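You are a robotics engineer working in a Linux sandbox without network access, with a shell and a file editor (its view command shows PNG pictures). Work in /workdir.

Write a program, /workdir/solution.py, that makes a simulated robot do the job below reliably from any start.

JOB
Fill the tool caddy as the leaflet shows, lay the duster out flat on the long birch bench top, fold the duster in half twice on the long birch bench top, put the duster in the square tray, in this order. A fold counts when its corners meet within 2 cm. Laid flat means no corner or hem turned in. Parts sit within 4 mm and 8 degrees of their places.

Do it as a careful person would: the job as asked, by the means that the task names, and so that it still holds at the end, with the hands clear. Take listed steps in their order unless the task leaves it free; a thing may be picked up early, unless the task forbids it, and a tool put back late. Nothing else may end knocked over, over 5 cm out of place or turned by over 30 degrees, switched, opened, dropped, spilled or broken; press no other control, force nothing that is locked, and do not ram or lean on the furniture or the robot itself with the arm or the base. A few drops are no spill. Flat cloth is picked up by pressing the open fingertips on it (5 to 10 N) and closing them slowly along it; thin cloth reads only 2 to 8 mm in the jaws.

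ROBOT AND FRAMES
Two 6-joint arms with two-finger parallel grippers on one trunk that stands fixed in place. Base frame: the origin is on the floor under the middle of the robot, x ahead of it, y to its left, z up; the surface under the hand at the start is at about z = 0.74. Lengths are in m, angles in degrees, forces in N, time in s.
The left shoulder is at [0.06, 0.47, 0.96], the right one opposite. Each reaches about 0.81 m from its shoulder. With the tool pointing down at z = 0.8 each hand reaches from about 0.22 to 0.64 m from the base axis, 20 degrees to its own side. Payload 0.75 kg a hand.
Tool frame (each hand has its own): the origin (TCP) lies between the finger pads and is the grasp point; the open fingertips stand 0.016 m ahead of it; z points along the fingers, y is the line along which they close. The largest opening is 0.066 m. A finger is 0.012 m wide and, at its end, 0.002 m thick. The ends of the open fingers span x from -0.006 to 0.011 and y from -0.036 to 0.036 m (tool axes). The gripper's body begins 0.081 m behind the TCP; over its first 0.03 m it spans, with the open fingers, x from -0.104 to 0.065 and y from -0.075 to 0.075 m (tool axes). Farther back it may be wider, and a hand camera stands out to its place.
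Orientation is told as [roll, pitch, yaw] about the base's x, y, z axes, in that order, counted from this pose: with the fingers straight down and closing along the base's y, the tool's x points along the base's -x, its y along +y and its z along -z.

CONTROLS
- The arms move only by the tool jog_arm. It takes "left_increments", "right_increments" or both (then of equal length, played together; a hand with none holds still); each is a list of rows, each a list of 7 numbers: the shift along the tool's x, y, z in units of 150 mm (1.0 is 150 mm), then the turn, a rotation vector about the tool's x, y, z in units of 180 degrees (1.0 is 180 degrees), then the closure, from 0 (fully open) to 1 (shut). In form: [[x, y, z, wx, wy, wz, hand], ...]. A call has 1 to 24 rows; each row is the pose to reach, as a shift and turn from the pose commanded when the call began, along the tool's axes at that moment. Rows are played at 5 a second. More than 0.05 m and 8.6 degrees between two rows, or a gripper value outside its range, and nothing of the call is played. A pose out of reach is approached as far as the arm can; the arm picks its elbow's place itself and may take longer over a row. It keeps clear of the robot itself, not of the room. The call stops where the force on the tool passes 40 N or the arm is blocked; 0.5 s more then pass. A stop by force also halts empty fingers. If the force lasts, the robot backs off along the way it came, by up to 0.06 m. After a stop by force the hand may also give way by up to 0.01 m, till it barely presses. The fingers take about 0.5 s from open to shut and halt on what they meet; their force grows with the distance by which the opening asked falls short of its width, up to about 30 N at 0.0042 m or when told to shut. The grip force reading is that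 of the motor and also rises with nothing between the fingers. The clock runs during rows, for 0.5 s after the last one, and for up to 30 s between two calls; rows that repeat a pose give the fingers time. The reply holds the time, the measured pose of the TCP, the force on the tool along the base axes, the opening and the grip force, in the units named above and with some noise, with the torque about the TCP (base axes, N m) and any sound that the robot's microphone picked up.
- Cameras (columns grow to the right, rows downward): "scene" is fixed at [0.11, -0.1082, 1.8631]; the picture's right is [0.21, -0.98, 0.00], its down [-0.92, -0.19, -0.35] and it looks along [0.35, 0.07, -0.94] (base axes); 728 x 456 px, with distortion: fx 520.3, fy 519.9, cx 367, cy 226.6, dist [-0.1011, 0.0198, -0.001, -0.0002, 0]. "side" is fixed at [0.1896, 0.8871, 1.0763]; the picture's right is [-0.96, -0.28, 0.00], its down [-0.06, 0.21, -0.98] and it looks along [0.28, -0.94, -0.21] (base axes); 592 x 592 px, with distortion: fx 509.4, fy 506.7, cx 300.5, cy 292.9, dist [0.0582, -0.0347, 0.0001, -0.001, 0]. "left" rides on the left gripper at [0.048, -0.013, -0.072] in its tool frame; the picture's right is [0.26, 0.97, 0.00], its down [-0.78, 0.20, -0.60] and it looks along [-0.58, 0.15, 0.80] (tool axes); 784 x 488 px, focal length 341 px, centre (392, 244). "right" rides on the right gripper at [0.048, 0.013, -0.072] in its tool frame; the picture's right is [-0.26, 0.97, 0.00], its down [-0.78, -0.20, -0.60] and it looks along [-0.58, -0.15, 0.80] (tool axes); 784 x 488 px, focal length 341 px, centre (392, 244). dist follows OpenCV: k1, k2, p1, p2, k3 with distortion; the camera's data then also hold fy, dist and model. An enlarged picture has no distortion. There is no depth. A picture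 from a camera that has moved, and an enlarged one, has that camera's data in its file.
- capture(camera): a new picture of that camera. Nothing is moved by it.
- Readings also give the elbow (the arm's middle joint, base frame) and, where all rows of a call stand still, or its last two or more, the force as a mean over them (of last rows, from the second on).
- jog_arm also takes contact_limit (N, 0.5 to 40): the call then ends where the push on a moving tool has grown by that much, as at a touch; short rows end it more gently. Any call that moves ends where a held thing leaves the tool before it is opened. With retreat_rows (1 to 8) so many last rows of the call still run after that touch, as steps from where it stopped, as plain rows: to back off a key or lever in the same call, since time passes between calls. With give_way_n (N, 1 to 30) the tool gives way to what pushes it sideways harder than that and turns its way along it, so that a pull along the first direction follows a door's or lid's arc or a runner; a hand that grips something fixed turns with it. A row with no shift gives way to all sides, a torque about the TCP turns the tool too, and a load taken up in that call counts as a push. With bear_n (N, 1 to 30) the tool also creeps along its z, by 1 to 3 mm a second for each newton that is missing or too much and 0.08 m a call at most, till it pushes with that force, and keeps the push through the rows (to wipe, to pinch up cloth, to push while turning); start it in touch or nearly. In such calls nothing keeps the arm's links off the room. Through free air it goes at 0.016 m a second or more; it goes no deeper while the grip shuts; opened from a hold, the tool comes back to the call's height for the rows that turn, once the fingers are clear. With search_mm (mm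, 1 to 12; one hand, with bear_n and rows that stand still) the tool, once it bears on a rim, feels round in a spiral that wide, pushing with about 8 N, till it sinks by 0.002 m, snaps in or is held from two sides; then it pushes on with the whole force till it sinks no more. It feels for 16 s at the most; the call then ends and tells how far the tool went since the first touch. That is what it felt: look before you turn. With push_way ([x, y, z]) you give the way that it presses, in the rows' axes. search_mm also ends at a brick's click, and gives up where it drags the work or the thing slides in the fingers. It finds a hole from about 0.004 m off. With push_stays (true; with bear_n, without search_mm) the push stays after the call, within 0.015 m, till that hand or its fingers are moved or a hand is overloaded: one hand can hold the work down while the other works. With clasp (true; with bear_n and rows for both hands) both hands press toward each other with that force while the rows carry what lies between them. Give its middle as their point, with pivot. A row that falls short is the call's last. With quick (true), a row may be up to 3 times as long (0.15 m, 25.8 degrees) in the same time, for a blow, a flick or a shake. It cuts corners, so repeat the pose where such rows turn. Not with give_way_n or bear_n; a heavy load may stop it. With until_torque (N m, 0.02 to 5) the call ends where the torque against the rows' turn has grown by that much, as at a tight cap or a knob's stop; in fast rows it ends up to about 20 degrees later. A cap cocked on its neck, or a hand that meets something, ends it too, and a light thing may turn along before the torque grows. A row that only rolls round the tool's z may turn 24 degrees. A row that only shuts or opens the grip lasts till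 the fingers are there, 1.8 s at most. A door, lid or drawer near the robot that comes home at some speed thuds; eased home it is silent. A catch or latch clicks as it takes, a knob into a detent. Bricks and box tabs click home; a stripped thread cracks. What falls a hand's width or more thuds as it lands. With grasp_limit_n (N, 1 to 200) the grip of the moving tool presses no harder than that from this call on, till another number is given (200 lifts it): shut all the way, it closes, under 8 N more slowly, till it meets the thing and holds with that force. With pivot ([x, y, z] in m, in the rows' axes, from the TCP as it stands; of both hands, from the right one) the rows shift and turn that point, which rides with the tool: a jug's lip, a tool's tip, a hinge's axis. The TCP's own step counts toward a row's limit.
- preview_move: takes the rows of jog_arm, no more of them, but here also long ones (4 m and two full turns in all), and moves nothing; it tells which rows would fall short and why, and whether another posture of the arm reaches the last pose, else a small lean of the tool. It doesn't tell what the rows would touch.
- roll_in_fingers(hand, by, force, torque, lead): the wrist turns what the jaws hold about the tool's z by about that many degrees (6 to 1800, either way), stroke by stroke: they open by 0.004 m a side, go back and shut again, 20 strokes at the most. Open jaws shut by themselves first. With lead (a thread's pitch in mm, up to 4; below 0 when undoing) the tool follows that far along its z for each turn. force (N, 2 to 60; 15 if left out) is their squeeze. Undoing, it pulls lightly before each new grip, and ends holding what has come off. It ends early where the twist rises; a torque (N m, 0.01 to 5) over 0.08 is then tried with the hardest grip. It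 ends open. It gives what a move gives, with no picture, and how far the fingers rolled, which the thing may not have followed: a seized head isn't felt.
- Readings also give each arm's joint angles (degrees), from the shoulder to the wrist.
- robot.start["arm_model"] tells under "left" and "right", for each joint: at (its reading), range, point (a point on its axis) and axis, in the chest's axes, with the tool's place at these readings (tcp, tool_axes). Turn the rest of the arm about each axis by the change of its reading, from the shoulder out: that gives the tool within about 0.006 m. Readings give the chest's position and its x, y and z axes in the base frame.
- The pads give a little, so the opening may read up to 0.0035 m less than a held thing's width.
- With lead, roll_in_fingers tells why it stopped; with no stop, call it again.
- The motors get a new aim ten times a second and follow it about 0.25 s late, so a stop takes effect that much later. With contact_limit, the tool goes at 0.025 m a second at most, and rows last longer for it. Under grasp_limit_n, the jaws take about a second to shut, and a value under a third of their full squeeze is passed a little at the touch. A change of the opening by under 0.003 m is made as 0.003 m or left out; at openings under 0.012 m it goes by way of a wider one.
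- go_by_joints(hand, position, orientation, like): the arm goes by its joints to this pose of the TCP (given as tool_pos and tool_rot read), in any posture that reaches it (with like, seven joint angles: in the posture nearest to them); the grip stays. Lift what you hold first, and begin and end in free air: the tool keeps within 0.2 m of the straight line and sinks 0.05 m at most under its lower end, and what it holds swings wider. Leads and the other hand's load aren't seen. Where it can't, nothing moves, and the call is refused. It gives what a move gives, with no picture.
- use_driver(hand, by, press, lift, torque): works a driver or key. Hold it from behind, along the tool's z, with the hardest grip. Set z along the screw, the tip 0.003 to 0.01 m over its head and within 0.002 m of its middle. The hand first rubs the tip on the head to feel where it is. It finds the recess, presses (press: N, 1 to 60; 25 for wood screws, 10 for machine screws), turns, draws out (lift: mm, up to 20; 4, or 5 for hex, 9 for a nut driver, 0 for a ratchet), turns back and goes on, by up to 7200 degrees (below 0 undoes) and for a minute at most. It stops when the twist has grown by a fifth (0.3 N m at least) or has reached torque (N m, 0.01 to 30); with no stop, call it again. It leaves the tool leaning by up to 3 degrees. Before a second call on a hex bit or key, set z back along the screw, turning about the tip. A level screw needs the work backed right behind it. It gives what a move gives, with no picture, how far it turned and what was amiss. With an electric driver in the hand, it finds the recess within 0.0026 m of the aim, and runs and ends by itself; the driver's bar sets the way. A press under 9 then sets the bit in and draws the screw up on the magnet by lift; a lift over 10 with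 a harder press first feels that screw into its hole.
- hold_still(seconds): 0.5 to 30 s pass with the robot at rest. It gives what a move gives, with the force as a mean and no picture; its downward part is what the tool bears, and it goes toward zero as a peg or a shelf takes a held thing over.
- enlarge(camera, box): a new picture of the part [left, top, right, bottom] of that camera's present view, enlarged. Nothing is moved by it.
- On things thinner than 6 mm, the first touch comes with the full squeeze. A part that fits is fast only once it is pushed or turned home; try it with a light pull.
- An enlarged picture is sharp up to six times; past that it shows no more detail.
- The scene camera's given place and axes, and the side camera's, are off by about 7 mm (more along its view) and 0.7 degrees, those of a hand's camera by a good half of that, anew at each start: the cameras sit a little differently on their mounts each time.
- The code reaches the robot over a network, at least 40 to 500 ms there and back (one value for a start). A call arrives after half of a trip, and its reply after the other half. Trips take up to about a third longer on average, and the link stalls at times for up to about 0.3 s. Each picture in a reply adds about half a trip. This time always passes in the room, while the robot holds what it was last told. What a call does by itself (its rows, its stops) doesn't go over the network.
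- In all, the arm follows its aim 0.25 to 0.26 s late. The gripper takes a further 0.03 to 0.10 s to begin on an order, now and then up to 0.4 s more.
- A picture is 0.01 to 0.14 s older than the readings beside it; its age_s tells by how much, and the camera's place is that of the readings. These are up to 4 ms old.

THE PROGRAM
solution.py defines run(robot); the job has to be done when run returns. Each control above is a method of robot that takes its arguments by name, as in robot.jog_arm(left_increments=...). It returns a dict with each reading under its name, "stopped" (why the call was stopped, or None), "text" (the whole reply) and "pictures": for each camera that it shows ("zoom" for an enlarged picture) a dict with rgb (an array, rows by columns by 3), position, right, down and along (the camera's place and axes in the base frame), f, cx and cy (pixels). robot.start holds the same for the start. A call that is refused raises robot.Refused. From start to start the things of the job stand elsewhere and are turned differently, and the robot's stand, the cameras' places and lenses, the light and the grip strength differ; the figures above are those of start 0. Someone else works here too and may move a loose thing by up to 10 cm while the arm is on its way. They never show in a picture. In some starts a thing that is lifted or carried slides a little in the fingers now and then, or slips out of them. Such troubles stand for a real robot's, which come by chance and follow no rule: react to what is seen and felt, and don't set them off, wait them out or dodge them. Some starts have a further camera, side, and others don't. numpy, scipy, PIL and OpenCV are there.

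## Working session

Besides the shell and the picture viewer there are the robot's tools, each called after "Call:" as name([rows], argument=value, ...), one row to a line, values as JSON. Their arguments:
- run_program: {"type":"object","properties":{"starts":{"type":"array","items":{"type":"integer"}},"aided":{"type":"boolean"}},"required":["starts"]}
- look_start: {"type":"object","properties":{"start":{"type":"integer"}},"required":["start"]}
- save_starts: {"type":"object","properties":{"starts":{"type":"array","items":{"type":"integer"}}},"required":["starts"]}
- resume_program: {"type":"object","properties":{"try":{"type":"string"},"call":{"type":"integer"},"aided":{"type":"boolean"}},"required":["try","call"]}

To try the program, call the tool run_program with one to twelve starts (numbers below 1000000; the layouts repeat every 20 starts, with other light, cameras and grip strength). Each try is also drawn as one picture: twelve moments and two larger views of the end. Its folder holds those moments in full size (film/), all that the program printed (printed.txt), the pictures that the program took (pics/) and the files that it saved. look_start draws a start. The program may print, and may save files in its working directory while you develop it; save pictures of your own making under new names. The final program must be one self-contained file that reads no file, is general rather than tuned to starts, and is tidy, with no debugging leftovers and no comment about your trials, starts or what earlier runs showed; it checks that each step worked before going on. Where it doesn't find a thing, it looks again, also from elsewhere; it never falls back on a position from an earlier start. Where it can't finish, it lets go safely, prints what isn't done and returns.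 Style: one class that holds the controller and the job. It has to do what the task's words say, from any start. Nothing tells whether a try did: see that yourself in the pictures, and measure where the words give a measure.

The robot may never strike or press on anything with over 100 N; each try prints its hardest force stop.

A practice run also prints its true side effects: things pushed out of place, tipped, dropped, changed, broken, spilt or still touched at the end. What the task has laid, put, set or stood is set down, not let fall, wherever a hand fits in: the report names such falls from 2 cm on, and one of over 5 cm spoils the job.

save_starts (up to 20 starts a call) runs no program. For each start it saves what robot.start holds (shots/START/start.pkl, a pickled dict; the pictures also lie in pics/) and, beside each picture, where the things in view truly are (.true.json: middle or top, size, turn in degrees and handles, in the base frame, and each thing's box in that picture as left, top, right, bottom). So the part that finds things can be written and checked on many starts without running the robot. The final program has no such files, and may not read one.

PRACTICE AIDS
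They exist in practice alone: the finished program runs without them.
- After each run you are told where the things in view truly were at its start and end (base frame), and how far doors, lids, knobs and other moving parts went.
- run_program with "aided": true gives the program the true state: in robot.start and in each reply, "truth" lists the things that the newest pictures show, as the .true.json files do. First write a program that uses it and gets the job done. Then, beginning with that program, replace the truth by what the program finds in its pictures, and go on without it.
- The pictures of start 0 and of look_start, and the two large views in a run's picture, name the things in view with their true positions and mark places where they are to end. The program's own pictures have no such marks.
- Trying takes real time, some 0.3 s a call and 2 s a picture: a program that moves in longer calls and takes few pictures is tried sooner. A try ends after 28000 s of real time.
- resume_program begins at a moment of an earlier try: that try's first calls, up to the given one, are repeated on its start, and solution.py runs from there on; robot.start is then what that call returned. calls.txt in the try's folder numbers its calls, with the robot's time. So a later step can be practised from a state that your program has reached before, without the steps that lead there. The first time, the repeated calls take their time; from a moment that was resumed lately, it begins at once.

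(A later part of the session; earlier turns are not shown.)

```bash
cd /workdir && cat parts/60_flatten.py parts/70_fold.py parts/80_work.py
```

```text
    # ---- Laying the duster flat ----

    def crookedness(self, cloth, left, right):
        """How far the nearer part of the outline strays from the line between two tips."""
        across = np.cross(UP, unit(right.point - left.point))
        offsets = np.roll((cloth.outline - left.point) @ across, -left.index)
        arcs = np.split(offsets, [(right.index - left.index) % len(offsets)])
        return min(np.abs(arc).max() for arc in arcs)

    def recall_tips(self, cloth):
        """A tip that was just held is as likely a corner as before; the one that trailed last is one."""
        for tip in cloth.tips:
            away = min((length(tip.point - grip.point) for grip in self.released), default=1.0)
            tip.fresh = away > 0.06
        for grip in self.released:
            near = [tip for tip in cloth.tips if length(tip.point - grip.point) < 0.06]
            if near:
                tip = min(near, key=lambda tip: tip.angle)
                tip.trust = max(grip.trust * (1.0 if tip.angle < 105 else 0.5), tip.trust * (cloth.share > 0.8))
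        if self.released and cloth.tips:
            first, last = self.released[0].point, self.released[-1].point
            along = unit(last - first)
            tail = max(cloth.tips, key=lambda tip: length(tip.point - first - along * (along @ (tip.point - first))))
            tail.trust = max(tail.trust, 0.75 * np.exp(-(max(0.0, tail.angle - 100) / 20) ** 2))

    def edge_grips(self, cloth):
        """Pairs of tips with a straight piece of hem between them, each with its merit."""
        for left, right in permutations(cloth.tips, 2):
            span = length(left.point - right.point)
            if 0.17 < span < 0.32 and (left.fresh or right.fresh):
                crooked = self.crookedness(cloth, left, right)
                merit = (0.4 + 1.1 * left.trust + 0.9 * right.trust + 8 * min(0.0, span - 0.27)
                         + 0.7 * (span > (0.255 if left.fresh and right.fresh else 0.284))
                         - min(max(0.0, crooked - 0.012) / 0.03, 1.0))
                yield Record(merit=merit, grips=[self.hem_grip(cloth, tip.point, other.point, tip.trust)
                                                 for tip, other in ((left, right), (right, left))])

    def kite_grips(self, cloth):
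        """The head of a duster that was drawn out by a corner, and a point on its broader flank."""
        for head in cloth.tips:
            rays = cloth.outline - head.point
            tail = rays[length(rays).argmax()]
            if length(tail) > 0.335 and head.angle < 100 and len(self.released) == 1:
                flanks = np.flatnonzero(np.abs(length(rays) - 0.27) < 0.005)
                widths = rays[flanks] @ np.cross(UP, unit(tail))
                flank = self.describe_tip(cloth, flanks[np.abs(widths).argmax()])
                head.trust, flank.trust = max(head.trust, min(0.9, (length(tail) - 0.33) / 0.07)), 0.0
                yield Record(merit=0.3 + 1.3 * head.trust + 12 * min(widths.max(), -widths.min(), 0.035),
                             grips=[self.tip_grip(head), self.tip_grip(flank)])

    def near_grips(self, cloth):
        trusts = [max((tip.trust for tip in cloth.tips if length(tip.point - corner) < 0.03), default=0.0)
                  for corner in cloth.corners]
        return [self.hem_grip(cloth, cloth.corners[own], cloth.corners[1 - own], trusts[own]) for own in (0, 1)]

    def within_reach(self, grips):
        """How far ahead the farther of two grips may lie for the hands to take them; None if nowhere."""
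        for ahead in np.arange(0.26, 0.15, -0.02):
            bounds = self.spot(-0.05, DUSTER), self.spot(ahead, 0.01)
            if self.plan_pair(*(grip._replace(point=np.clip(grip.point, *bounds)) for grip in grips)):
                return ahead
        return None

    def fetch(self, plans, goal):
        """Bring the far hem within reach by the near one."""
        span = self.take_near_hem(plans)
        if span and self.draw_near(span, goal):
            self.lead_pair([(max(0.01, 0.22 - goal), 0.015)], span)
        self.let_go()
        self.released = [Record(point=corner, trust=0.0) for corner in self.see_cloth().corners[:2]]

    def open_further(self, cloth, daring):
        """Choose the most promising way to lay the duster out anew, and do it."""
        self.recall_tips(cloth)
        ways = [Record(merit=tip.trust + 2 * length(tip.point - cloth.middle) - max(tip.angle, 70) / 200
                       + 0.4 * tip.fresh - 2 * max(0.0, cloth.share - 0.55), grips=[self.tip_grip(tip)], along=heading(tip.inward))
                for tip in cloth.tips]
        if cloth.share > 0.3:
            ways += [*self.kite_grips(cloth), *self.edge_grips(cloth)]
        near = cloth.share > 0.5 and self.plan_pair(*self.near_grips(cloth))
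        if near:
            ways.append(Record(merit=2.5 * cloth.share - 1.2, grips=self.near_grips(cloth)))
        for way in ways:
            way.merit += daring * self.chance.normal()
            way.tried = False
        while ways:
            way = ways.pop(np.argmax([way.merit for way in ways]))
            if len(way.grips) == 1:
                if plan := self.plan_pinch("right", way.grips[0], way.along, either_way=True):
                    self.say('DRAG', round(way.merit, 1), round(plan.trust, 1))
                    return self.drag_out(plan)
            elif way.tried:
                if goal := self.within_reach(way.grips):
                    self.say('FETCH', round(way.merit, 1), round(goal, 2))
                    return self.fetch(near, goal - 0.01)
            elif plans := self.plan_pair(*way.grips):
                self.say('SPREAD', round(way.merit, 1), *[round(plan.trust, 1) for plan in plans])
                return self.spread(*plans)
            elif plan := self.plan_in_turn(*way.grips):
                self.say('TURN', round(way.merit, 1), *[round(grip.trust, 1) for grip in way.grips])
                return self.spread_in_turn(plan, way.grips[1])
            elif near:
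                ways.append(Record(merit=way.merit - (0.3 if cloth.share > 0.8 else 1.2), grips=way.grips, tried=True))

    def stroke_out(self, cloth):
        """Smooth the next corner or hem that may be turned in; tells whether there was one."""
        strokes = []
        for own, other in ((1, 2), (0, 3), (2, 1), (3, 0), (1, 0), (0, 1), (2, 3), (3, 2)):
            side = cloth.corners[own] - cloth.corners[other]
            if length(side) < 0.286:
                outward, inward = unit(side), unit(cloth.middle - cloth.corners[own])
                pin = cloth.corners[own] - 0.045 * outward + 0.018 * unit(inward - outward * (outward @ inward))
                strokes.append(((own, other), pin, outward))
        for own, (corner, gap) in enumerate(zip(cloth.corners, cloth.gaps)):
            if gap > 0.009:
                outward = turn(cloth.yaw * UP) @ unit(CORNERS[own])
                strokes.append(((own, own), corner - min(2 * gap + 0.015, 0.06) * outward, outward))
        for name, pin, outward in strokes:
            if name not in self.smoothed:
                self.smoothed.append(name)
                if self.smooth(pin, outward):
                    self.say('SMOOTH', *name)
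                    return True
        return False

    def is_flat(self, cloth, leeway=0.0):
        return (cloth.share > 0.93 - 3 * leeway and cloth.sides.min() > 0.28 - leeway
                and cloth.gaps.max() < 0.014 + leeway)

    def flatten(self):
        """Lay the duster out and smooth it until it is flat; gives it as it is seen then."""
        best, stale = 0.0, 0
        for lays in range(MOST_LAYS):
            self.find_tray()
            cloth = self.see_cloth()
            self.mark(f'it{self.n}')
            short = self.origin[0] - cloth.corners[:2, 0].min()
            if cloth.share > 0.55 and short > 0.012:
                self.say('SLIDE', round(short * 1000))
                self.slide(cloth, np.array([short + 0.012, 0, 0]))
                cloth = self.see_cloth()
            while (cloth.share > 0.75 and cloth.sides.min() > 0.22 and cloth.sides.max() < 0.31
                   and self.stroke_out(cloth)):
                cloth = self.see_cloth()
            if self.is_flat(cloth, 0.001 * max(0, lays - 8)):
                return cloth
            best, stale = max(best, cloth.share), (stale + 1) * (cloth.share < best + 0.02)
            self.open_further(cloth, min(0.05 + 0.05 * stale, 0.4))
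        raise RuntimeError("the duster did not come out flat")

    # ---- Folding the duster and putting it away ----

    def edge_grip(self, cloth, corner, toward, inset, lip, width, dip, still=0.5):
        """A grip of the edge from a corner toward a point, with the outer fingertip `lip` beyond it."""
        along = unit(at_height(toward - corner, 0))
        inward = unit(np.cross(UP, along) * (np.cross(UP, along) @ (cloth.middle - corner)))
        point = cloth.outline[length(cloth.outline - corner - inset * along + 0.006 * inward).argmin()]
        width += 0.003 * min(self.misses, 2)
        return Grip(point + (width / 2 - lip) * inward, width, 0, 0.0, -dip * DEGREE * inward, still * inward)

    def room(self, cloth):
        """How far the duster stays from the board on its left and from the tray on its right."""
        return [((np.abs(carry(np.linalg.inv(pose), cloth.outline)[:, :2]) - size[:2] / 2).max(1)).min()
                for pose, size in ((self.board, BOARD), (self.tray, TRAY))]

    def arrange(self, cloth, need):
        """Slide the duster square and clear of the board, with the room it needs before the tray."""
        for _ in range(3):
            left, right = self.room(cloth)
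            shift = (left - max(0.004, min((left + right) / 2, left + right - need - 0.005))) * np.array([0, 1, 0])
            shift[0] = max(0.0, self.origin[0] - cloth.corners[:2, 0].min())
            self.say('room', round(left * 1000), round(right * 1000), shift * 1000, round(cloth.yaw / DEGREE))
            if min(left, right - need) > 0 and shift[0] < 0.025 and abs(cloth.yaw) < 8 * DEGREE or length(shift) < 0.005:
                break
            self.slide(cloth, shift + 0.005 * unit(shift), -cloth.yaw)
            cloth = self.see_cloth()
        return cloth

    def fold_away(self, cloth, inset=0.036):
        """Take the near hem, draw the far half within reach, and lay the hem on the far one."""
        cloth = self.arrange(cloth, 0.003)
        grips = [self.edge_grip(cloth, *cloth.ends[pair], inset, 0.007, 0.028, 2) for pair in ([0, 1], [1, 0])]
        plans = next(filter(None, (self.plan_pair(*(grip._replace(leeway=leeway) for grip, leeway in zip(grips, pair)))
                                   for pair in ((0, 0), (15, 0), (0, 15), (15, 15), (30, 30)))), None)
        goal = self.within_reach([self.hem_grip(cloth, *cloth.corners[pair]) for pair in ([3, 2], [2, 3])])
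        sides = length(cloth.ends[:2] - cloth.ends[:1:-1])
        self.say('hem sides', sides * 1000, ((cloth.ends - self.origin)[:, :2] * [1000, -1000]).round().astype(int).tolist()); self.meet('flat')
        span = plans and self.take_near_hem(plans, again=False)
        laid = span and self.lead_cloth({plan.hand: [plan.point + (-0.008, 0, 0.012)] for plan in plans})
        if laid:
            far_right, far_left = self.see_cloth().ends[2:]
            onward = np.cross(UP, unit(far_right - far_left))
            hems = sides - [(end - self.fingertip(hand)) @ onward for hand, end in zip(HANDS, (far_left, far_right))]
            self.say('hems', hems * 1000)
            laid = cloth = self.draw_near(span, min(goal or 0.16, 0.19), np.diff(hems - sides)[0])
        if laid:
            far_right, far_left = cloth.ends[2:]
            along = unit(far_right - far_left)
            onward = np.cross(UP, along)
            for plan in plans:
                plan.yaw += heading(onward) - 2 * plan.swerve
            laid = self.lead_cloth({hand: [(far_left + far_right) / 2 + SIDE[hand] * span / 2 * along
                                           - (hem + short) * onward + height * UP
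                                           for short, height in ((0.14, 0.11), (0.095, 0.1), (0.04, 0.062),
                                                                 (0.002, 0.02), (-0.004, 0.009))]
                                    for hand, hem in zip(HANDS, hems)}, 0.015)
            self.tails('fold1')
        self.let_go()
        if laid:
            cloth = self.see_cloth(); self.meet('raw1'); self.detail(cloth, 'raw1')
            for own, other in ((3, 2), (2, 3)):
                inward = unit(cloth.corners[other] - cloth.corners[own])
                back = unit(cloth.corners[3 - own] - cloth.corners[own])
                self.smooth(cloth.corners[own] + 0.056 * back + inset * inward, -back); self.meet('s')
                self.smooth(cloth.corners[own] + 0.038 * back + 0.038 * inward, -unit(back + inward)); self.meet('s')

    def fold_across(self, cloth, inset=0.065):
        """Take the middle of the strip's right end and lay it on the left end."""
        cloth = self.arrange(cloth, 0.018)
        far_right, far_left = cloth.corners[2:]
        onward = unit(far_left - far_right)
        inward = np.cross(UP, onward)
        grip = self.edge_grip(cloth, far_right, cloth.corners[1], inset, 0.004, 0.04, 3.5)
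        plan = self.plan_pinch("right", grip, heading(onward) + np.pi / 2, either_way=True)
        laid = (plan and self.pinch(plan, again=False)
                and self.lead_cloth({"right": [plan.point - 0.008 * onward + 0.012 * UP]}))
        if laid:
            self.meet('pinched')
            cloth = self.see_cloth()
            hem = length(far_left - far_right) - (cloth.corners[3] - self.fingertip("right")) @ onward
            self.say('hem', round(hem * 1000))
            end = cloth.corners[3] + inset * inward - (hem - 0.004) * onward
            self.lead_cloth({"right": [end - short * onward + height * UP for short, height in (
                (0.19, 0.04), (0.15, 0.085), (0.11, 0.095))]}, 0.015)
            for short, height, tilt in ((0.07, 0.08, 20), (0.025, 0.05, 30), (0.0, 0.014, 30)):
                plan.tilt = tilt * DEGREE * np.cross(UP, onward)
                laid = self.lead_cloth({"right": [end - short * onward + height * UP]}, 0.015)
        self.let_go()
        if laid:
            cloth = self.see_cloth(); self.meet('raw2'); self.detail(cloth, 'raw2')
            self.smooth(cloth.corners[[0, 3]].mean(0) - 0.06 * onward, onward); self.meet('s')
            self.smooth(cloth.corners[3] - 0.04 * onward + 0.04 * inward, unit(onward - inward))

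    def put_away(self, cloth):
        """Take the packet by its closed corner, where the folds tie all layers, and draw it into the tray."""
        outward = unit(cloth.corners[1] - cloth.corners[3])
        grip = Grip(cloth.corners[1] - (0.022 + 0.002 * min(self.misses, 2)) * outward, 0.06, 0)
        plan = self.plan_pinch("right", grip, heading(outward), either_way=True)
        if plan and self.pinch(plan, again=False):
            self.meet('held')
            self.lead_cloth({"right": [self.fingertip("right") + 0.015 * outward + 0.05 * UP]}, 0.02)
            yaw, floor = plan.yaw - heading(outward), shifted(self.tray, UP * (BENCH - self.tray[2, 3]))
            for facing, path in (((0, -1, 0), [(0, 0.15, 0.06), (0.03, 0.04, 0.06)]),
                                 ((-1, -1, 0), [(-0.02, -0.02, 0.05), (-0.064, -0.064, 0.02)])):
                plan.yaw += wrapped(yaw + heading(floor[:3, :3] @ facing) - plan.yaw)
                self.lead_cloth({"right": carry(floor, path)}, 0.022)
        self.let_go()

    def overhang(self, cloth):
        """The shift, in the tray's axes, that would bring the duster clear of its walls."""
        points = carry(np.linalg.inv(self.tray), cloth.outline)
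        return at_height(np.maximum(0, -0.104 - points.min(0)) - np.maximum(0, points.max(0) - 0.104), 0)

    # ---- The job ----

    def is_strip(self, cloth, leeway):
        ends, sides = cloth.sides[1::2], cloth.sides[::2]
        return (abs(cloth.share - 0.485) < 0.03 + 3 * leeway and np.abs(ends - 0.149).max() < 0.009 + leeway
                and np.abs(sides - 0.295).max() < 0.012 + leeway and cloth.gaps.max() < 0.02 + leeway)

    def is_packet(self, cloth, leeway):
        return (abs(cloth.share - 0.25) < 0.035 + 2 * leeway and cloth.gaps.max() < 0.025 + leeway
                and np.abs(cloth.sides - 0.15).max() < 0.014 + leeway)

    def is_stowed(self, cloth, leeway):
        return self.is_packet(cloth, leeway + 0.004) and length(self.overhang(cloth)) < 0.008

    def do_duster(self):
        """Take the duster from stage to stage; where one is spoiled, begin again by laying it flat."""
        steps = ((self.fold_away, self.is_flat, self.is_strip), (self.fold_across, self.is_strip, self.is_packet),
                 (self.put_away, self.is_packet, self.is_stowed))
        for rounds in range(MOST_ROUNDS):
            del self.undone[:]
            self.undone += STEPS[1:]
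            leeway = 0.001 * rounds
            cloth = self.flatten(); self.mark(f'flat{rounds}')
            for (step, ready, done), tag in zip(steps, ('f1', 'f2', 'end')):
                self.undone.pop(0)
                for _ in range(3):
                    self.find_tray()
                    step(cloth)
                    cloth = self.see_cloth(self.tray[:3, 3] if step == self.put_away else None)
                    self.say('GATE', tag, done(cloth, leeway), ready(cloth, leeway)); self.meet(tag); self.detail(cloth, tag); self.mark(f'{tag}_{rounds}')
                    if done(cloth, leeway) or not ready(cloth, leeway):
                        break
                if not done(cloth, leeway):
                    break
            else:
                return
        raise RuntimeError("the folds did not come out true")

    def work(self):
        try:
            self.prepare()
            self.fill_caddy(); self.mark('caddy')
            self.do_duster()
            self.fill_caddy()
            self.undone = []
        except (RuntimeError, self.robot.Refused) as trouble:
            print(f"Stopped: {trouble}. Not done: {', '.join(self.undone)}."); self.say('TROUBLE', repr(trouble))
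            self.let_go()
        else:
            print("The caddy is filled, and the duster lies folded twice in the tray.")
        self.park(*HANDS)


def run(robot):
    Job(robot).work()
```

```bash
cd /workdir && cat parts/20_camera.py parts/30_parts.py
```

```text
    # ---- Cameras and calibration ----

    def view(self, camera, picture):
        """A picture together with the calibrated pose of its camera."""
        left, _, right = np.linalg.svd(np.c_[picture["right"], picture["down"], picture["along"]])
        view = Record(camera=camera, rgb=picture["rgb"], shades=shades(picture["rgb"]) - self.casts[camera],
                      blurred={},
                      given=frame(picture["position"], left @ right), bend=picture.get("dist"),
                      focal=np.array([picture["f"], picture.get("fy", picture["f"])]),
                      centre=np.array([picture["cx"], picture["cy"]]),
                      joints=self.read_joints(camera) if camera in HANDS else None)
        if camera in HANDS:
            view.on_tool = np.linalg.inv(self.forward(camera, view.joints)) @ view.given
        view.pose = self.camera_pose(view)
        return view

    def camera_pose(self, view):
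        mount = nudge(self.mounts[view.camera])
        if view.camera in HANDS:
            tool = self.forward(view.camera, view.joints + self.offsets[view.camera])
            return tool @ view.on_tool @ mount
        given = (self.scene or view).given
        return given @ mount @ np.linalg.inv(given) @ view.given

    def look(self, hand):
        return self.view(hand, self.call("capture", camera=hand)["pictures"][hand])

    def look_down(self, low, high):
        """An enlarged scene picture of the bench between two corners."""
        corners = [(x, y, z) for x in (low[0], high[0]) for y in (low[1], high[1])
                   for z in (BENCH, BENCH + 0.09)]
        size = self.scene.rgb.shape[1::-1]
        pixels = np.clip(project(self.scene, corners, self.camera_pose(self.scene)), 0, size)
        box = np.r_[pixels.min(0), pixels.max(0)].astype(int).tolist()
        return self.view("scene", self.call("enlarge", camera="scene", box=box)["pictures"]["zoom"])

    def search_caddy(self, view, low, high, yaws, leeway):
        """Seek the pattern of rings and dark holes on the level of the caddy's top.

        Tells how well it matches, the caddy's pose, and where each ring was seen.
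        """
        cell = 0.0015
        grid = ground(low, high, CADDY_TOP, cell)
        plan = sample(view.shades, project(view, grid))
        plan = np.where(np.isnan(plan), np.float32([*WOOD, 5.0]), plan)
        dark = cv2.filter2D(plan[..., 2], -1, annulus(0.020, 0.024, cell) - annulus(0, 0.009, cell))
        marks = {name: 0.15 * np.clip(dark, 0, 0.8) for name in HOLES}
        for name, (radius, tint) in RINGS.items():
            tinted = plan[..., :2] @ np.float32(np.array(tint) / np.dot(tint, tint))
            ridge = annulus(radius - 0.0015, radius + 0.0015, cell)
            sides = (annulus(radius + 0.004, radius + 0.007, cell), annulus(0, radius - 0.004, cell))
            marks[name] = marks[name] + np.minimum(*[cv2.filter2D(tinted, -1, ridge - side)
                                                     for side in sides]).clip(0, 0.3)
        width = 2 * round(leeway / cell) + 1
        spread = {name: cv2.dilate(mark, np.ones((width, width))) + 0.1 * mark
                  for name, mark in marks.items()}
        best = (-1.0, None)
        for yaw in yaws:
            steps = {name: np.round(turn([0, 0, yaw])[:2, :2] @ hole / cell).astype(int)
                     for name, hole in HOLES.items()}
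            total = sum(np.roll(spread[name], -step, (0, 1)) for name, step in steps.items())
            if total.max() > best[0]:
                middle = np.unravel_index(total.argmax(), total.shape)
                best = (total.max(), frame(grid[middle], turn([0, 0, yaw])))
        seen = {}
        for name in RINGS:
            near = length(grid - self.hole(name, best[1])) < 1.5 * leeway + 0.002
            if near.any() and marks[name][near].max() > 0.15:
                seen[name] = grid[near][marks[name][near].argmax()]
        return best[0], best[1], seen

    def hole(self, name, caddy=None):
        return carry(self.caddy if caddy is None else caddy, (*HOLES[name], 0))

    def fit_rings(self, view, rough=None, doubt=(0.03, 0.1)):
        """Where the caddy's rings say that the camera is; None if too little of them shows."""
        spokes = np.tile(circle(36), (len(RINGS), 1)) @ self.caddy[:3, :3].T
        points = np.concatenate([self.hole(name) + radius * spokes[:36]
                                 for name, (radius, _) in RINGS.items()])
        tints = np.repeat([tint for _, tint in RINGS.values()], 36, 0)
        rows = np.arange(len(points))
        change = np.zeros(6)
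        if rough:
            middles = np.array([self.hole(name) for name in rough])
            pixels = project(view, list(rough.values()))
            change = least_squares(lambda six: np.r_[
                (project(view, middles, view.pose @ nudge(six)) - pixels).ravel(),
                six[:3] / 0.008, six[3:] / 0.05], change, loss="soft_l1", f_scale=2).x
        for span in (0.005, 0.004, 0.003, 0.003):
            pose = view.pose @ nudge(change)
            radii = np.r_[np.linspace(-span, span, 25), span + 0.0005, span + 0.001]
            pixels = project(view, points[:, None] + radii[:, None] * spokes[:, None], pose)
            colours = sample(view.shades, pixels)[..., :2]
            wood = colours[:, 24:].mean(1)
            colours = np.nan_to_num(colours[:, :25] - wood[:, None])
            share = (colours * tints[:, None]).sum(-1) / (tints ** 2).sum(-1)[:, None]
            peak = share.max(1)
            ridge = np.clip(share - 0.5 * peak[:, None], 0, None)
            stray = length(colours[rows, share.argmax(1)] - peak[:, None] * tints)
            good = ((peak > 0.25) & (stray < 0.35 * peak + 0.05) & (ridge[:, 0] + ridge[:, -1] == 0)
                    & (length(wood - WOOD) < 0.33) & (length(np.ptp(pixels, axis=1)) > 3))
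            if good.sum() < (24 if doubt[0] > 0.01 else 9):
                return None
            found = (ridge[good, :, None] * pixels[good, :25]).sum(1) / ridge[good].sum(1)[:, None]
            along = (project(view, points + 0.001 * np.cross(UP, spokes), pose)
                     - project(view, points, pose))[good]
            across = unit(along[:, ::-1] * [-1, 1])
            fit = least_squares(lambda six: np.r_[
                ((project(view, points[good], view.pose @ nudge(six)) - found) * across).sum(1),
                0.3 * six / np.repeat(doubt, 3)], change, loss="soft_l1", f_scale=0.3)
            change = fit.x
        if np.median(np.abs(fit.fun)) > 0.6:
            return None
        return Record(view=view, rings=good.reshape(len(RINGS), -1).sum(1),
                      pose=np.linalg.inv(self.caddy) @ view.pose @ nudge(change),
                      spread=0.09 * np.linalg.inv(fit.jac.T @ fit.jac))

    def adjust(self):
        """Fit joint offsets, camera mounts and the caddy's place to all sightings of its rings."""
        play = np.diag(np.repeat([0.0007, 0.002], 3) ** 2)
        weights = [np.linalg.cholesky(np.linalg.inv(
            seen.spread + play * (1 if seen.view.camera in HANDS else 0.01))).T
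            for seen in self.sightings]
        doubt = np.r_[np.tile(DEGREE * np.array([1.2, 1.2, 1.2, 3, 3, 3]), 2),
                      np.tile(np.repeat([0.003, 0.005], 3), 2),
                      [0.006, 0.006, 0.01, 0.01, 0.01, 0.01], [1, 1, 1]]

        def misses(values):
            self.offsets = dict(zip(HANDS, values[:12].reshape(2, 6)))
            self.mounts = dict(zip(HANDS + ("scene",), values[12:30].reshape(3, 6)))
            self.caddy = frame(at_height(values[30:], CADDY_TOP), turn(values[32] * UP))
            return np.concatenate([values / doubt] + [
                weight @ difference(self.caddy @ seen.pose, self.camera_pose(seen.view))
                for seen, weight in zip(self.sightings, weights)])

        values = np.concatenate([*self.offsets.values(), *self.mounts.values(),
                                 self.caddy[:2, 3], [heading(self.caddy[:, 0])]])
        fit = least_squares(misses, values, loss="soft_l1", f_scale=2, x_scale=np.minimum(doubt, 0.02),
                            ftol=1e-4)
        return misses(fit.x)[len(doubt):].reshape(-1, 6)

    def find_caddy(self):
        """Find the caddy in the scene camera's picture, and tell what was seen of its rings."""
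        low, high = (0.2, -0.6), (0.72, 0.6)
        for _ in range(3):
            view = self.look_down(low, high)
            _, caddy, _ = self.search_caddy(view, low, high, np.arange(0, 360, 4) * DEGREE, 0.002)
            near = caddy[:2, 3] - 0.12, caddy[:2, 3] + 0.12
            view = self.look_down(*near)
            _, self.caddy, rough = self.search_caddy(
                view, *near, heading(caddy[:, 0]) + np.arange(-6, 7) * DEGREE, 0.002)
            seen = self.fit_rings(view, rough)
            if seen and (seen.rings > 8).sum() >= 3:
                return seen
        raise RuntimeError("the caddy was not found")

    def follow_caddy(self):
        """Look whether the caddy still stands where it did, and find it anew if not; tells if it had moved."""
        before, seated = self.caddy, list(filter(self.seated, PARTS))
        seen = self.fit_rings(self.look_down(before[:2, 3] - 0.12, before[:2, 3] + 0.12), doubt=(0.02, 0.02))
        if not seen or (seen.rings > 8).sum() < 3:
            seen = self.find_caddy()
        caddy, eye = seen.view.pose @ np.linalg.inv(seen.pose), seen.view.pose[:3, 3]
        sight = caddy[:3, 3] - eye
        caddy = frame(eye + sight * (CADDY_TOP - eye[2]) / sight[2], turn(heading(caddy[:, 0]) * UP))
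        moved = max(length(self.hole(name, caddy) - self.hole(name, before)) for name in HOLES)
        self.say('caddy', round(moved * 1000, 1), seen.rings)
        self.caddy = caddy if moved > 0.003 else before
        if moved > 0.003:
            self.parts.update({name: self.seat(name) for name in seated})
            self.find_board()
        return moved > 0.003

    def balance(self, view):
        """Take the colour cast out of a camera's pictures, going by the grey board."""
        points = carry(self.board, ground(-0.45 * BOARD, 0.45 * BOARD, 0, 0.005))
        colours = sample(view.shades, project(view, points)).reshape(-1, 3)
        grey = colours[(length(colours[:, :2] - GREY) < 0.2) & (colours[:, 2] > 4.5), :2]
        if len(grey) > 100:
            self.casts[view.camera][:2] += np.median(grey, 0) - GREY

    def find_rectangle(self, view, low, high, size, height, yaws):
        """The pose of a grey or bluish rectangle on the wooden bench; None if there is none."""
        cell = 0.0025
        grid = ground(low, high, height, cell)
        colours = sample(view.shades, project(view, grid))
        bluish = colours[..., 1] - colours[..., 0]
        bluish = np.nan_to_num(np.clip((bluish - np.nanpercentile(bluish, 35) - 0.25) / 0.1, -1, 1))
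        offsets = np.moveaxis(np.mgrid[-85:86, -85:86], 0, -1) * cell
        best = (0.9, None)
        for yaw in yaws:
            out = (np.abs(offsets @ turn(yaw * UP)[:2, :2]) - size[:2] / 2).max(-1)
            inner, outer = (out < 0) & (out > -0.012), (out > 0) & (out < 0.012)
            scores = cv2.filter2D(bluish, -1, np.float32(inner / inner.sum() - outer / outer.sum()),
                                  borderType=cv2.BORDER_CONSTANT)
            if scores.max() > best[0]:
                best = (scores.max(), frame(grid.reshape(-1, 3)[scores.argmax()], turn(yaw * UP)))
        return best[1]

    def find_board(self):
        low, high = self.caddy[:2, 3] - 0.33, self.caddy[:2, 3] + (0.2, 0.33)
        for _ in range(3):
            view = self.look_down(low, high)
            self.board = self.find_rectangle(view, low, high, BOARD - 0.01, BOARD_TOP,
                                             heading(self.caddy[:, 0]) + np.arange(-12, 13) * DEGREE)
            if self.board is not None:
                return self.balance(view)
        raise RuntimeError("the caddy's board was not found")

    def find_tray(self):
        low, high = (0.15, -0.85), (0.75, self.board[1, 3] - 0.15)
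        self.park(*HANDS)
        for _ in range(3):
            tray = self.find_rectangle(self.look_down(low, high), low, high, TRAY, BENCH + 0.02,
                                       np.arange(-45, 45, 1.5) * DEGREE)
            if tray is not None:
                self.tray = tray
            if self.tray is not None:  # The duster may hide a tray that was seen before.
                return self.choose_ground()
        raise RuntimeError("the tray was not found")

    def viewpoint(self, hand, target, axes, distance):
        """The tool pose with these axes from which its camera sees a target above the fingers."""
        sight = unit(np.array([-0.27, -0.12 * SIDE[hand], 0.95]))
        return frame(target - axes @ (distance * sight + HAND_CAMERA), axes)

    def calibration_poses(self, hand, count):
        """Poses that see the caddy steeply from within reach and differ as much as they can."""
        middle = self.caddy[:3, 3]
        poses = [self.viewpoint(hand, middle, pointing(*DEGREE * np.array(angles)), distance)
                 for *angles, distance in product(SIDE[hand] * np.arange(-40, 121, 20),
                                                  range(-9, 45, 6), (-18, 0, 18), (0.21, 0.25, 0.3))]
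        poses = [pose for pose in poses if pose[2, 3] > 0.895 and self.slack(hand, pose) > 0.03
                 and carry(pose, (-0.12, 0, -0.11))[0] < middle[0] + 0.16]
        slants = np.arccos([unit(carry(pose, HAND_CAMERA) - middle)[2] for pose in poses])
        poses = [pose for pose, slant in zip(poses, slants)
                 if slant < max(40 * DEGREE, slants.min() + 14 * DEGREE)]
        joints = np.array([self.inverse(hand, pose) for pose in poses]) * [2, 2, 1, 2, 2, 0.7]
        chosen = [length(joints - joints.mean(0)).argmin()]
        while len(chosen) < min(count, len(poses)):
            chosen.append(length(joints[:, None] - joints[chosen]).min(1).argmax())
        chosen[1:7] = sorted(chosen[1:7], key=lambda index: joints[index, 5])
        return [poses[index] for index in chosen]

    def calibrate(self, hand):
        """Learn the arm's joint offsets and its camera's mount by looking at the caddy."""
        count = 0
        for pose in self.calibration_poses(hand, 16):
            self.move({hand: self.route(hand, pose, 0.9)})
            view = self.look(hand)
            seen = self.fit_rings(view) if count > 2 else None
            if not seen:
                middle = self.caddy[:2, 3]
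                yaws = heading(self.caddy[:, 0]) + np.arange(-12, 13, 2) * DEGREE
                *_, rough = self.search_caddy(view, middle - 0.16, middle + 0.16, yaws, 0.005)
                seen = self.fit_rings(view, rough) if len(rough) >= 3 else None
            if seen and (seen.rings > 8).sum() >= 3:
                self.sightings.append(seen)
                self.adjust()
                count += 1
                if count == 1:
                    self.balance(view)
            if count == 7:
                break
        if count < 3:
            raise RuntimeError(f"the {hand} hand's camera did not see the caddy")

    def prepare(self):
        """Calibrate arms and cameras on the caddy, once more if it was moved meanwhile."""
        for left in (2, 1, 0):
            self.park(*HANDS)
            self.sightings = [self.find_caddy()]
            self.adjust()
            self.find_board()
            try:
                for hand in HANDS:
                    self.calibrate(hand)
                    self.park(hand)
            except RuntimeError:
                if not left:
                    raise
                continue
            if not self.follow_caddy():
                break
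        self.find_board()
        self.find_tray()

    # ---- Seeing the parts ----

    def match(self, view, name, poses, blur):
        """For each pose, how well the part's silhouette and colour changes lie on edges of a picture."""
        if blur not in view.blurred:
            view.blurred[blur] = cv2.GaussianBlur(view.shades, (0, 0), 0.7 * blur)
        shape = self.shapes[name]
        eyes = np.einsum("ki,kij->kj", view.pose[:3, 3] - poses[:, :3, 3], poses[:, :3, :3])
        front = eyes @ shape.normals.T > (shape.middles * shape.normals).sum(1)
        which, border = np.nonzero(front[:, shape.own] & np.where(front[:, shape.beyond], shape.differ,
                                                                 shape.convex))
        points = shape.ends[border] @ poses[which, :3, :3].transpose(0, 2, 1) + poses[which, None, :3, 3]
        sunk = points[:, 0, 2] < self.floor(poses[:, :3, 3])[which] - 0.004
        ends = project(view, points)
        along = ends[:, 1] - ends[:, 0]
        inward = unit(along[:, ::-1] * [1, -1])
        inner, outer, deep, beyond = (
            sample(image, ends.mean(1) + way * inward) for image, way in (
                (view.blurred[blur], blur), (view.blurred[blur], -blur),
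                (view.shades, blur + 2), (view.shades, -blur - 2)))
        contrast = np.nan_to_num(length((inner - outer) * [1, 1, 0.6]))
        materials = shape.materials[border]
        fits = (0.15 + 0.85 * likeness(deep, materials)) * (1 - 0.6 * likeness(beyond, materials))
        aslant = np.minimum(length(unit(eyes)[:, :2]) / 0.45, 1) ** 2
        weights = length(along) * np.where(shape.differ[border], aslant[which] + 0.01, 1) * ~sunk
        return (np.bincount(which, weights * fits * contrast / (contrast + 0.15), len(poses))
                / (np.bincount(which, weights, len(poses)) + 1e-6))

    def refine(self, view, name, pose, pivot, doubt, rounds):
        """Improve a part's pose by a random search within six doubts, told in the frame `pivot`."""
        scale = view.focal[0] / length(view.pose[:3, 3] - pose[:3, 3])
        inside = np.linalg.inv(pivot) @ pose
        best, spread = np.zeros(6), np.eye(6)
        for left in range(rounds - 1, -1, -1):
            blur = int(np.clip(scale * max(doubt[:3]) * (left / rounds) ** 2, 1, 10))
            trials = self.chance.multivariate_normal(best, spread, 64)
            poses = pivot @ np.array([nudge(trial * doubt) for trial in trials]) @ inside
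            scores = self.match(view, name, poses, blur) - 0.002 * length(trials) ** 2
            steps = trials[np.argsort(-scores)[:10]] - best
            best, spread = best + steps.mean(0), 0.3 * spread + 0.07 * steps.T @ steps
        pose = pivot @ nudge(best * doubt) @ inside
        return Record(pose=pose, score=self.match(view, name, pose[None], 2)[0])

    def refine_resting(self, view, name, pose, shift, rounds=9):
        """Improve the pose of a part that can only slide and turn on what it rests on."""
        angle = 0.09 if name == "dropper" or pose[2, 2] < 0.7 else 0.0
        return self.refine(view, name, pose, frame(carry(pose, 0.03 * UP)),
                           np.array([shift, shift, 0.0003, 0, 0, angle]), rounds)

    def locate(self, view, name, low, high, lying):
        """The best place for a standing or a lying part between two corners of a picture."""
        shape, dropper = self.shapes[name], name == "dropper"
        mark, material = (0.04, "teal") if name == "punch" else (0.06, name.split()[0])
        spots = ground(low, high, 0, 0.003).reshape(-1, 3)
        spots[:, 2] = self.floor(spots) + (shape.radius if lying else mark)
        fits = likeness(sample(view.shades, project(view, spots)), MATERIALS["white" if dropper else material])
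        spots = spots[np.argsort(-fits)[:np.clip((fits > 0.4).sum(), 5, 2500)]]
        poses = np.array([frame(spot - mark * axes[:, 2], axes) for axes in [
            turn(yaw * DEGREE * UP) @ turn([0, -np.pi / 2 * lying, 0])
            for yaw in (range(0, 360, 15) if lying else range(0, 90, 15) if dropper else [0])]
            for spot in spots])
        blur = int(np.clip(0.0025 * view.focal[0] / length(view.pose[:3, 3] - spots[0]), 2, 10))
        scores = np.concatenate([self.match(view, name, poses[first:first + 1000], blur)
                                 for first in range(0, len(poses), 1000)])
        found = []
        for _ in range(3):
            pose = poses[scores.argmax()]
            found.append(self.refine_resting(view, name, pose, 0.002))
            scores[length(poses[:, :3, 3] - pose[:3, 3]) < 0.015] = 0
        return max(found, key=lambda seen: seen.score)

    def seat(self, name):
        return frame(self.hole(name) - HOLE_DEPTH * UP, self.caddy[:3, :3])

    def seated(self, name):
        return name in self.parts and length(self.parts[name][:3, 3] - self.seat(name)[:3, 3]) < 0.006

    def find_part(self, view, name, low, high):
        """The part's pose: where it was last seen if it is still there, else wherever it shows best."""
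        found = []
        if name in self.parts:
            pose = self.seat(name) if self.seated(name) else self.parts[name]
            found.append(self.refine_resting(view, name, pose, 0.002))
            found[0].score += 0.12
        if not found or found[0].score < 0.5:
            found += [self.locate(view, name, low, high, lying) for lying in (False, True)]
        best = max(found, key=lambda seen: seen.score)
        return best.pose if best.score > 0.27 else None

    def survey(self):
        """Find the parts and the duster in the scene camera's picture, looking farther for lost ones."""
        self.park(*HANDS)
        self.follow_caddy()
        lost = list(PARTS)
        for reach in ((0.19, 0.25), (0.25, 0.45), (0.3, 0.8)):
            low, high = self.board[:2, 3] - reach, self.board[:2, 3] + reach
            view = self.look_down(low, high)
            for name in list(lost):
                pose = self.find_part(view, name, low, high)
                if pose is not None:
                    self.parts[name] = pose
                    lost.remove(name)
            if not lost:
                break
        self.parts = {name: pose for name, pose in self.parts.items() if name not in lost}
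```

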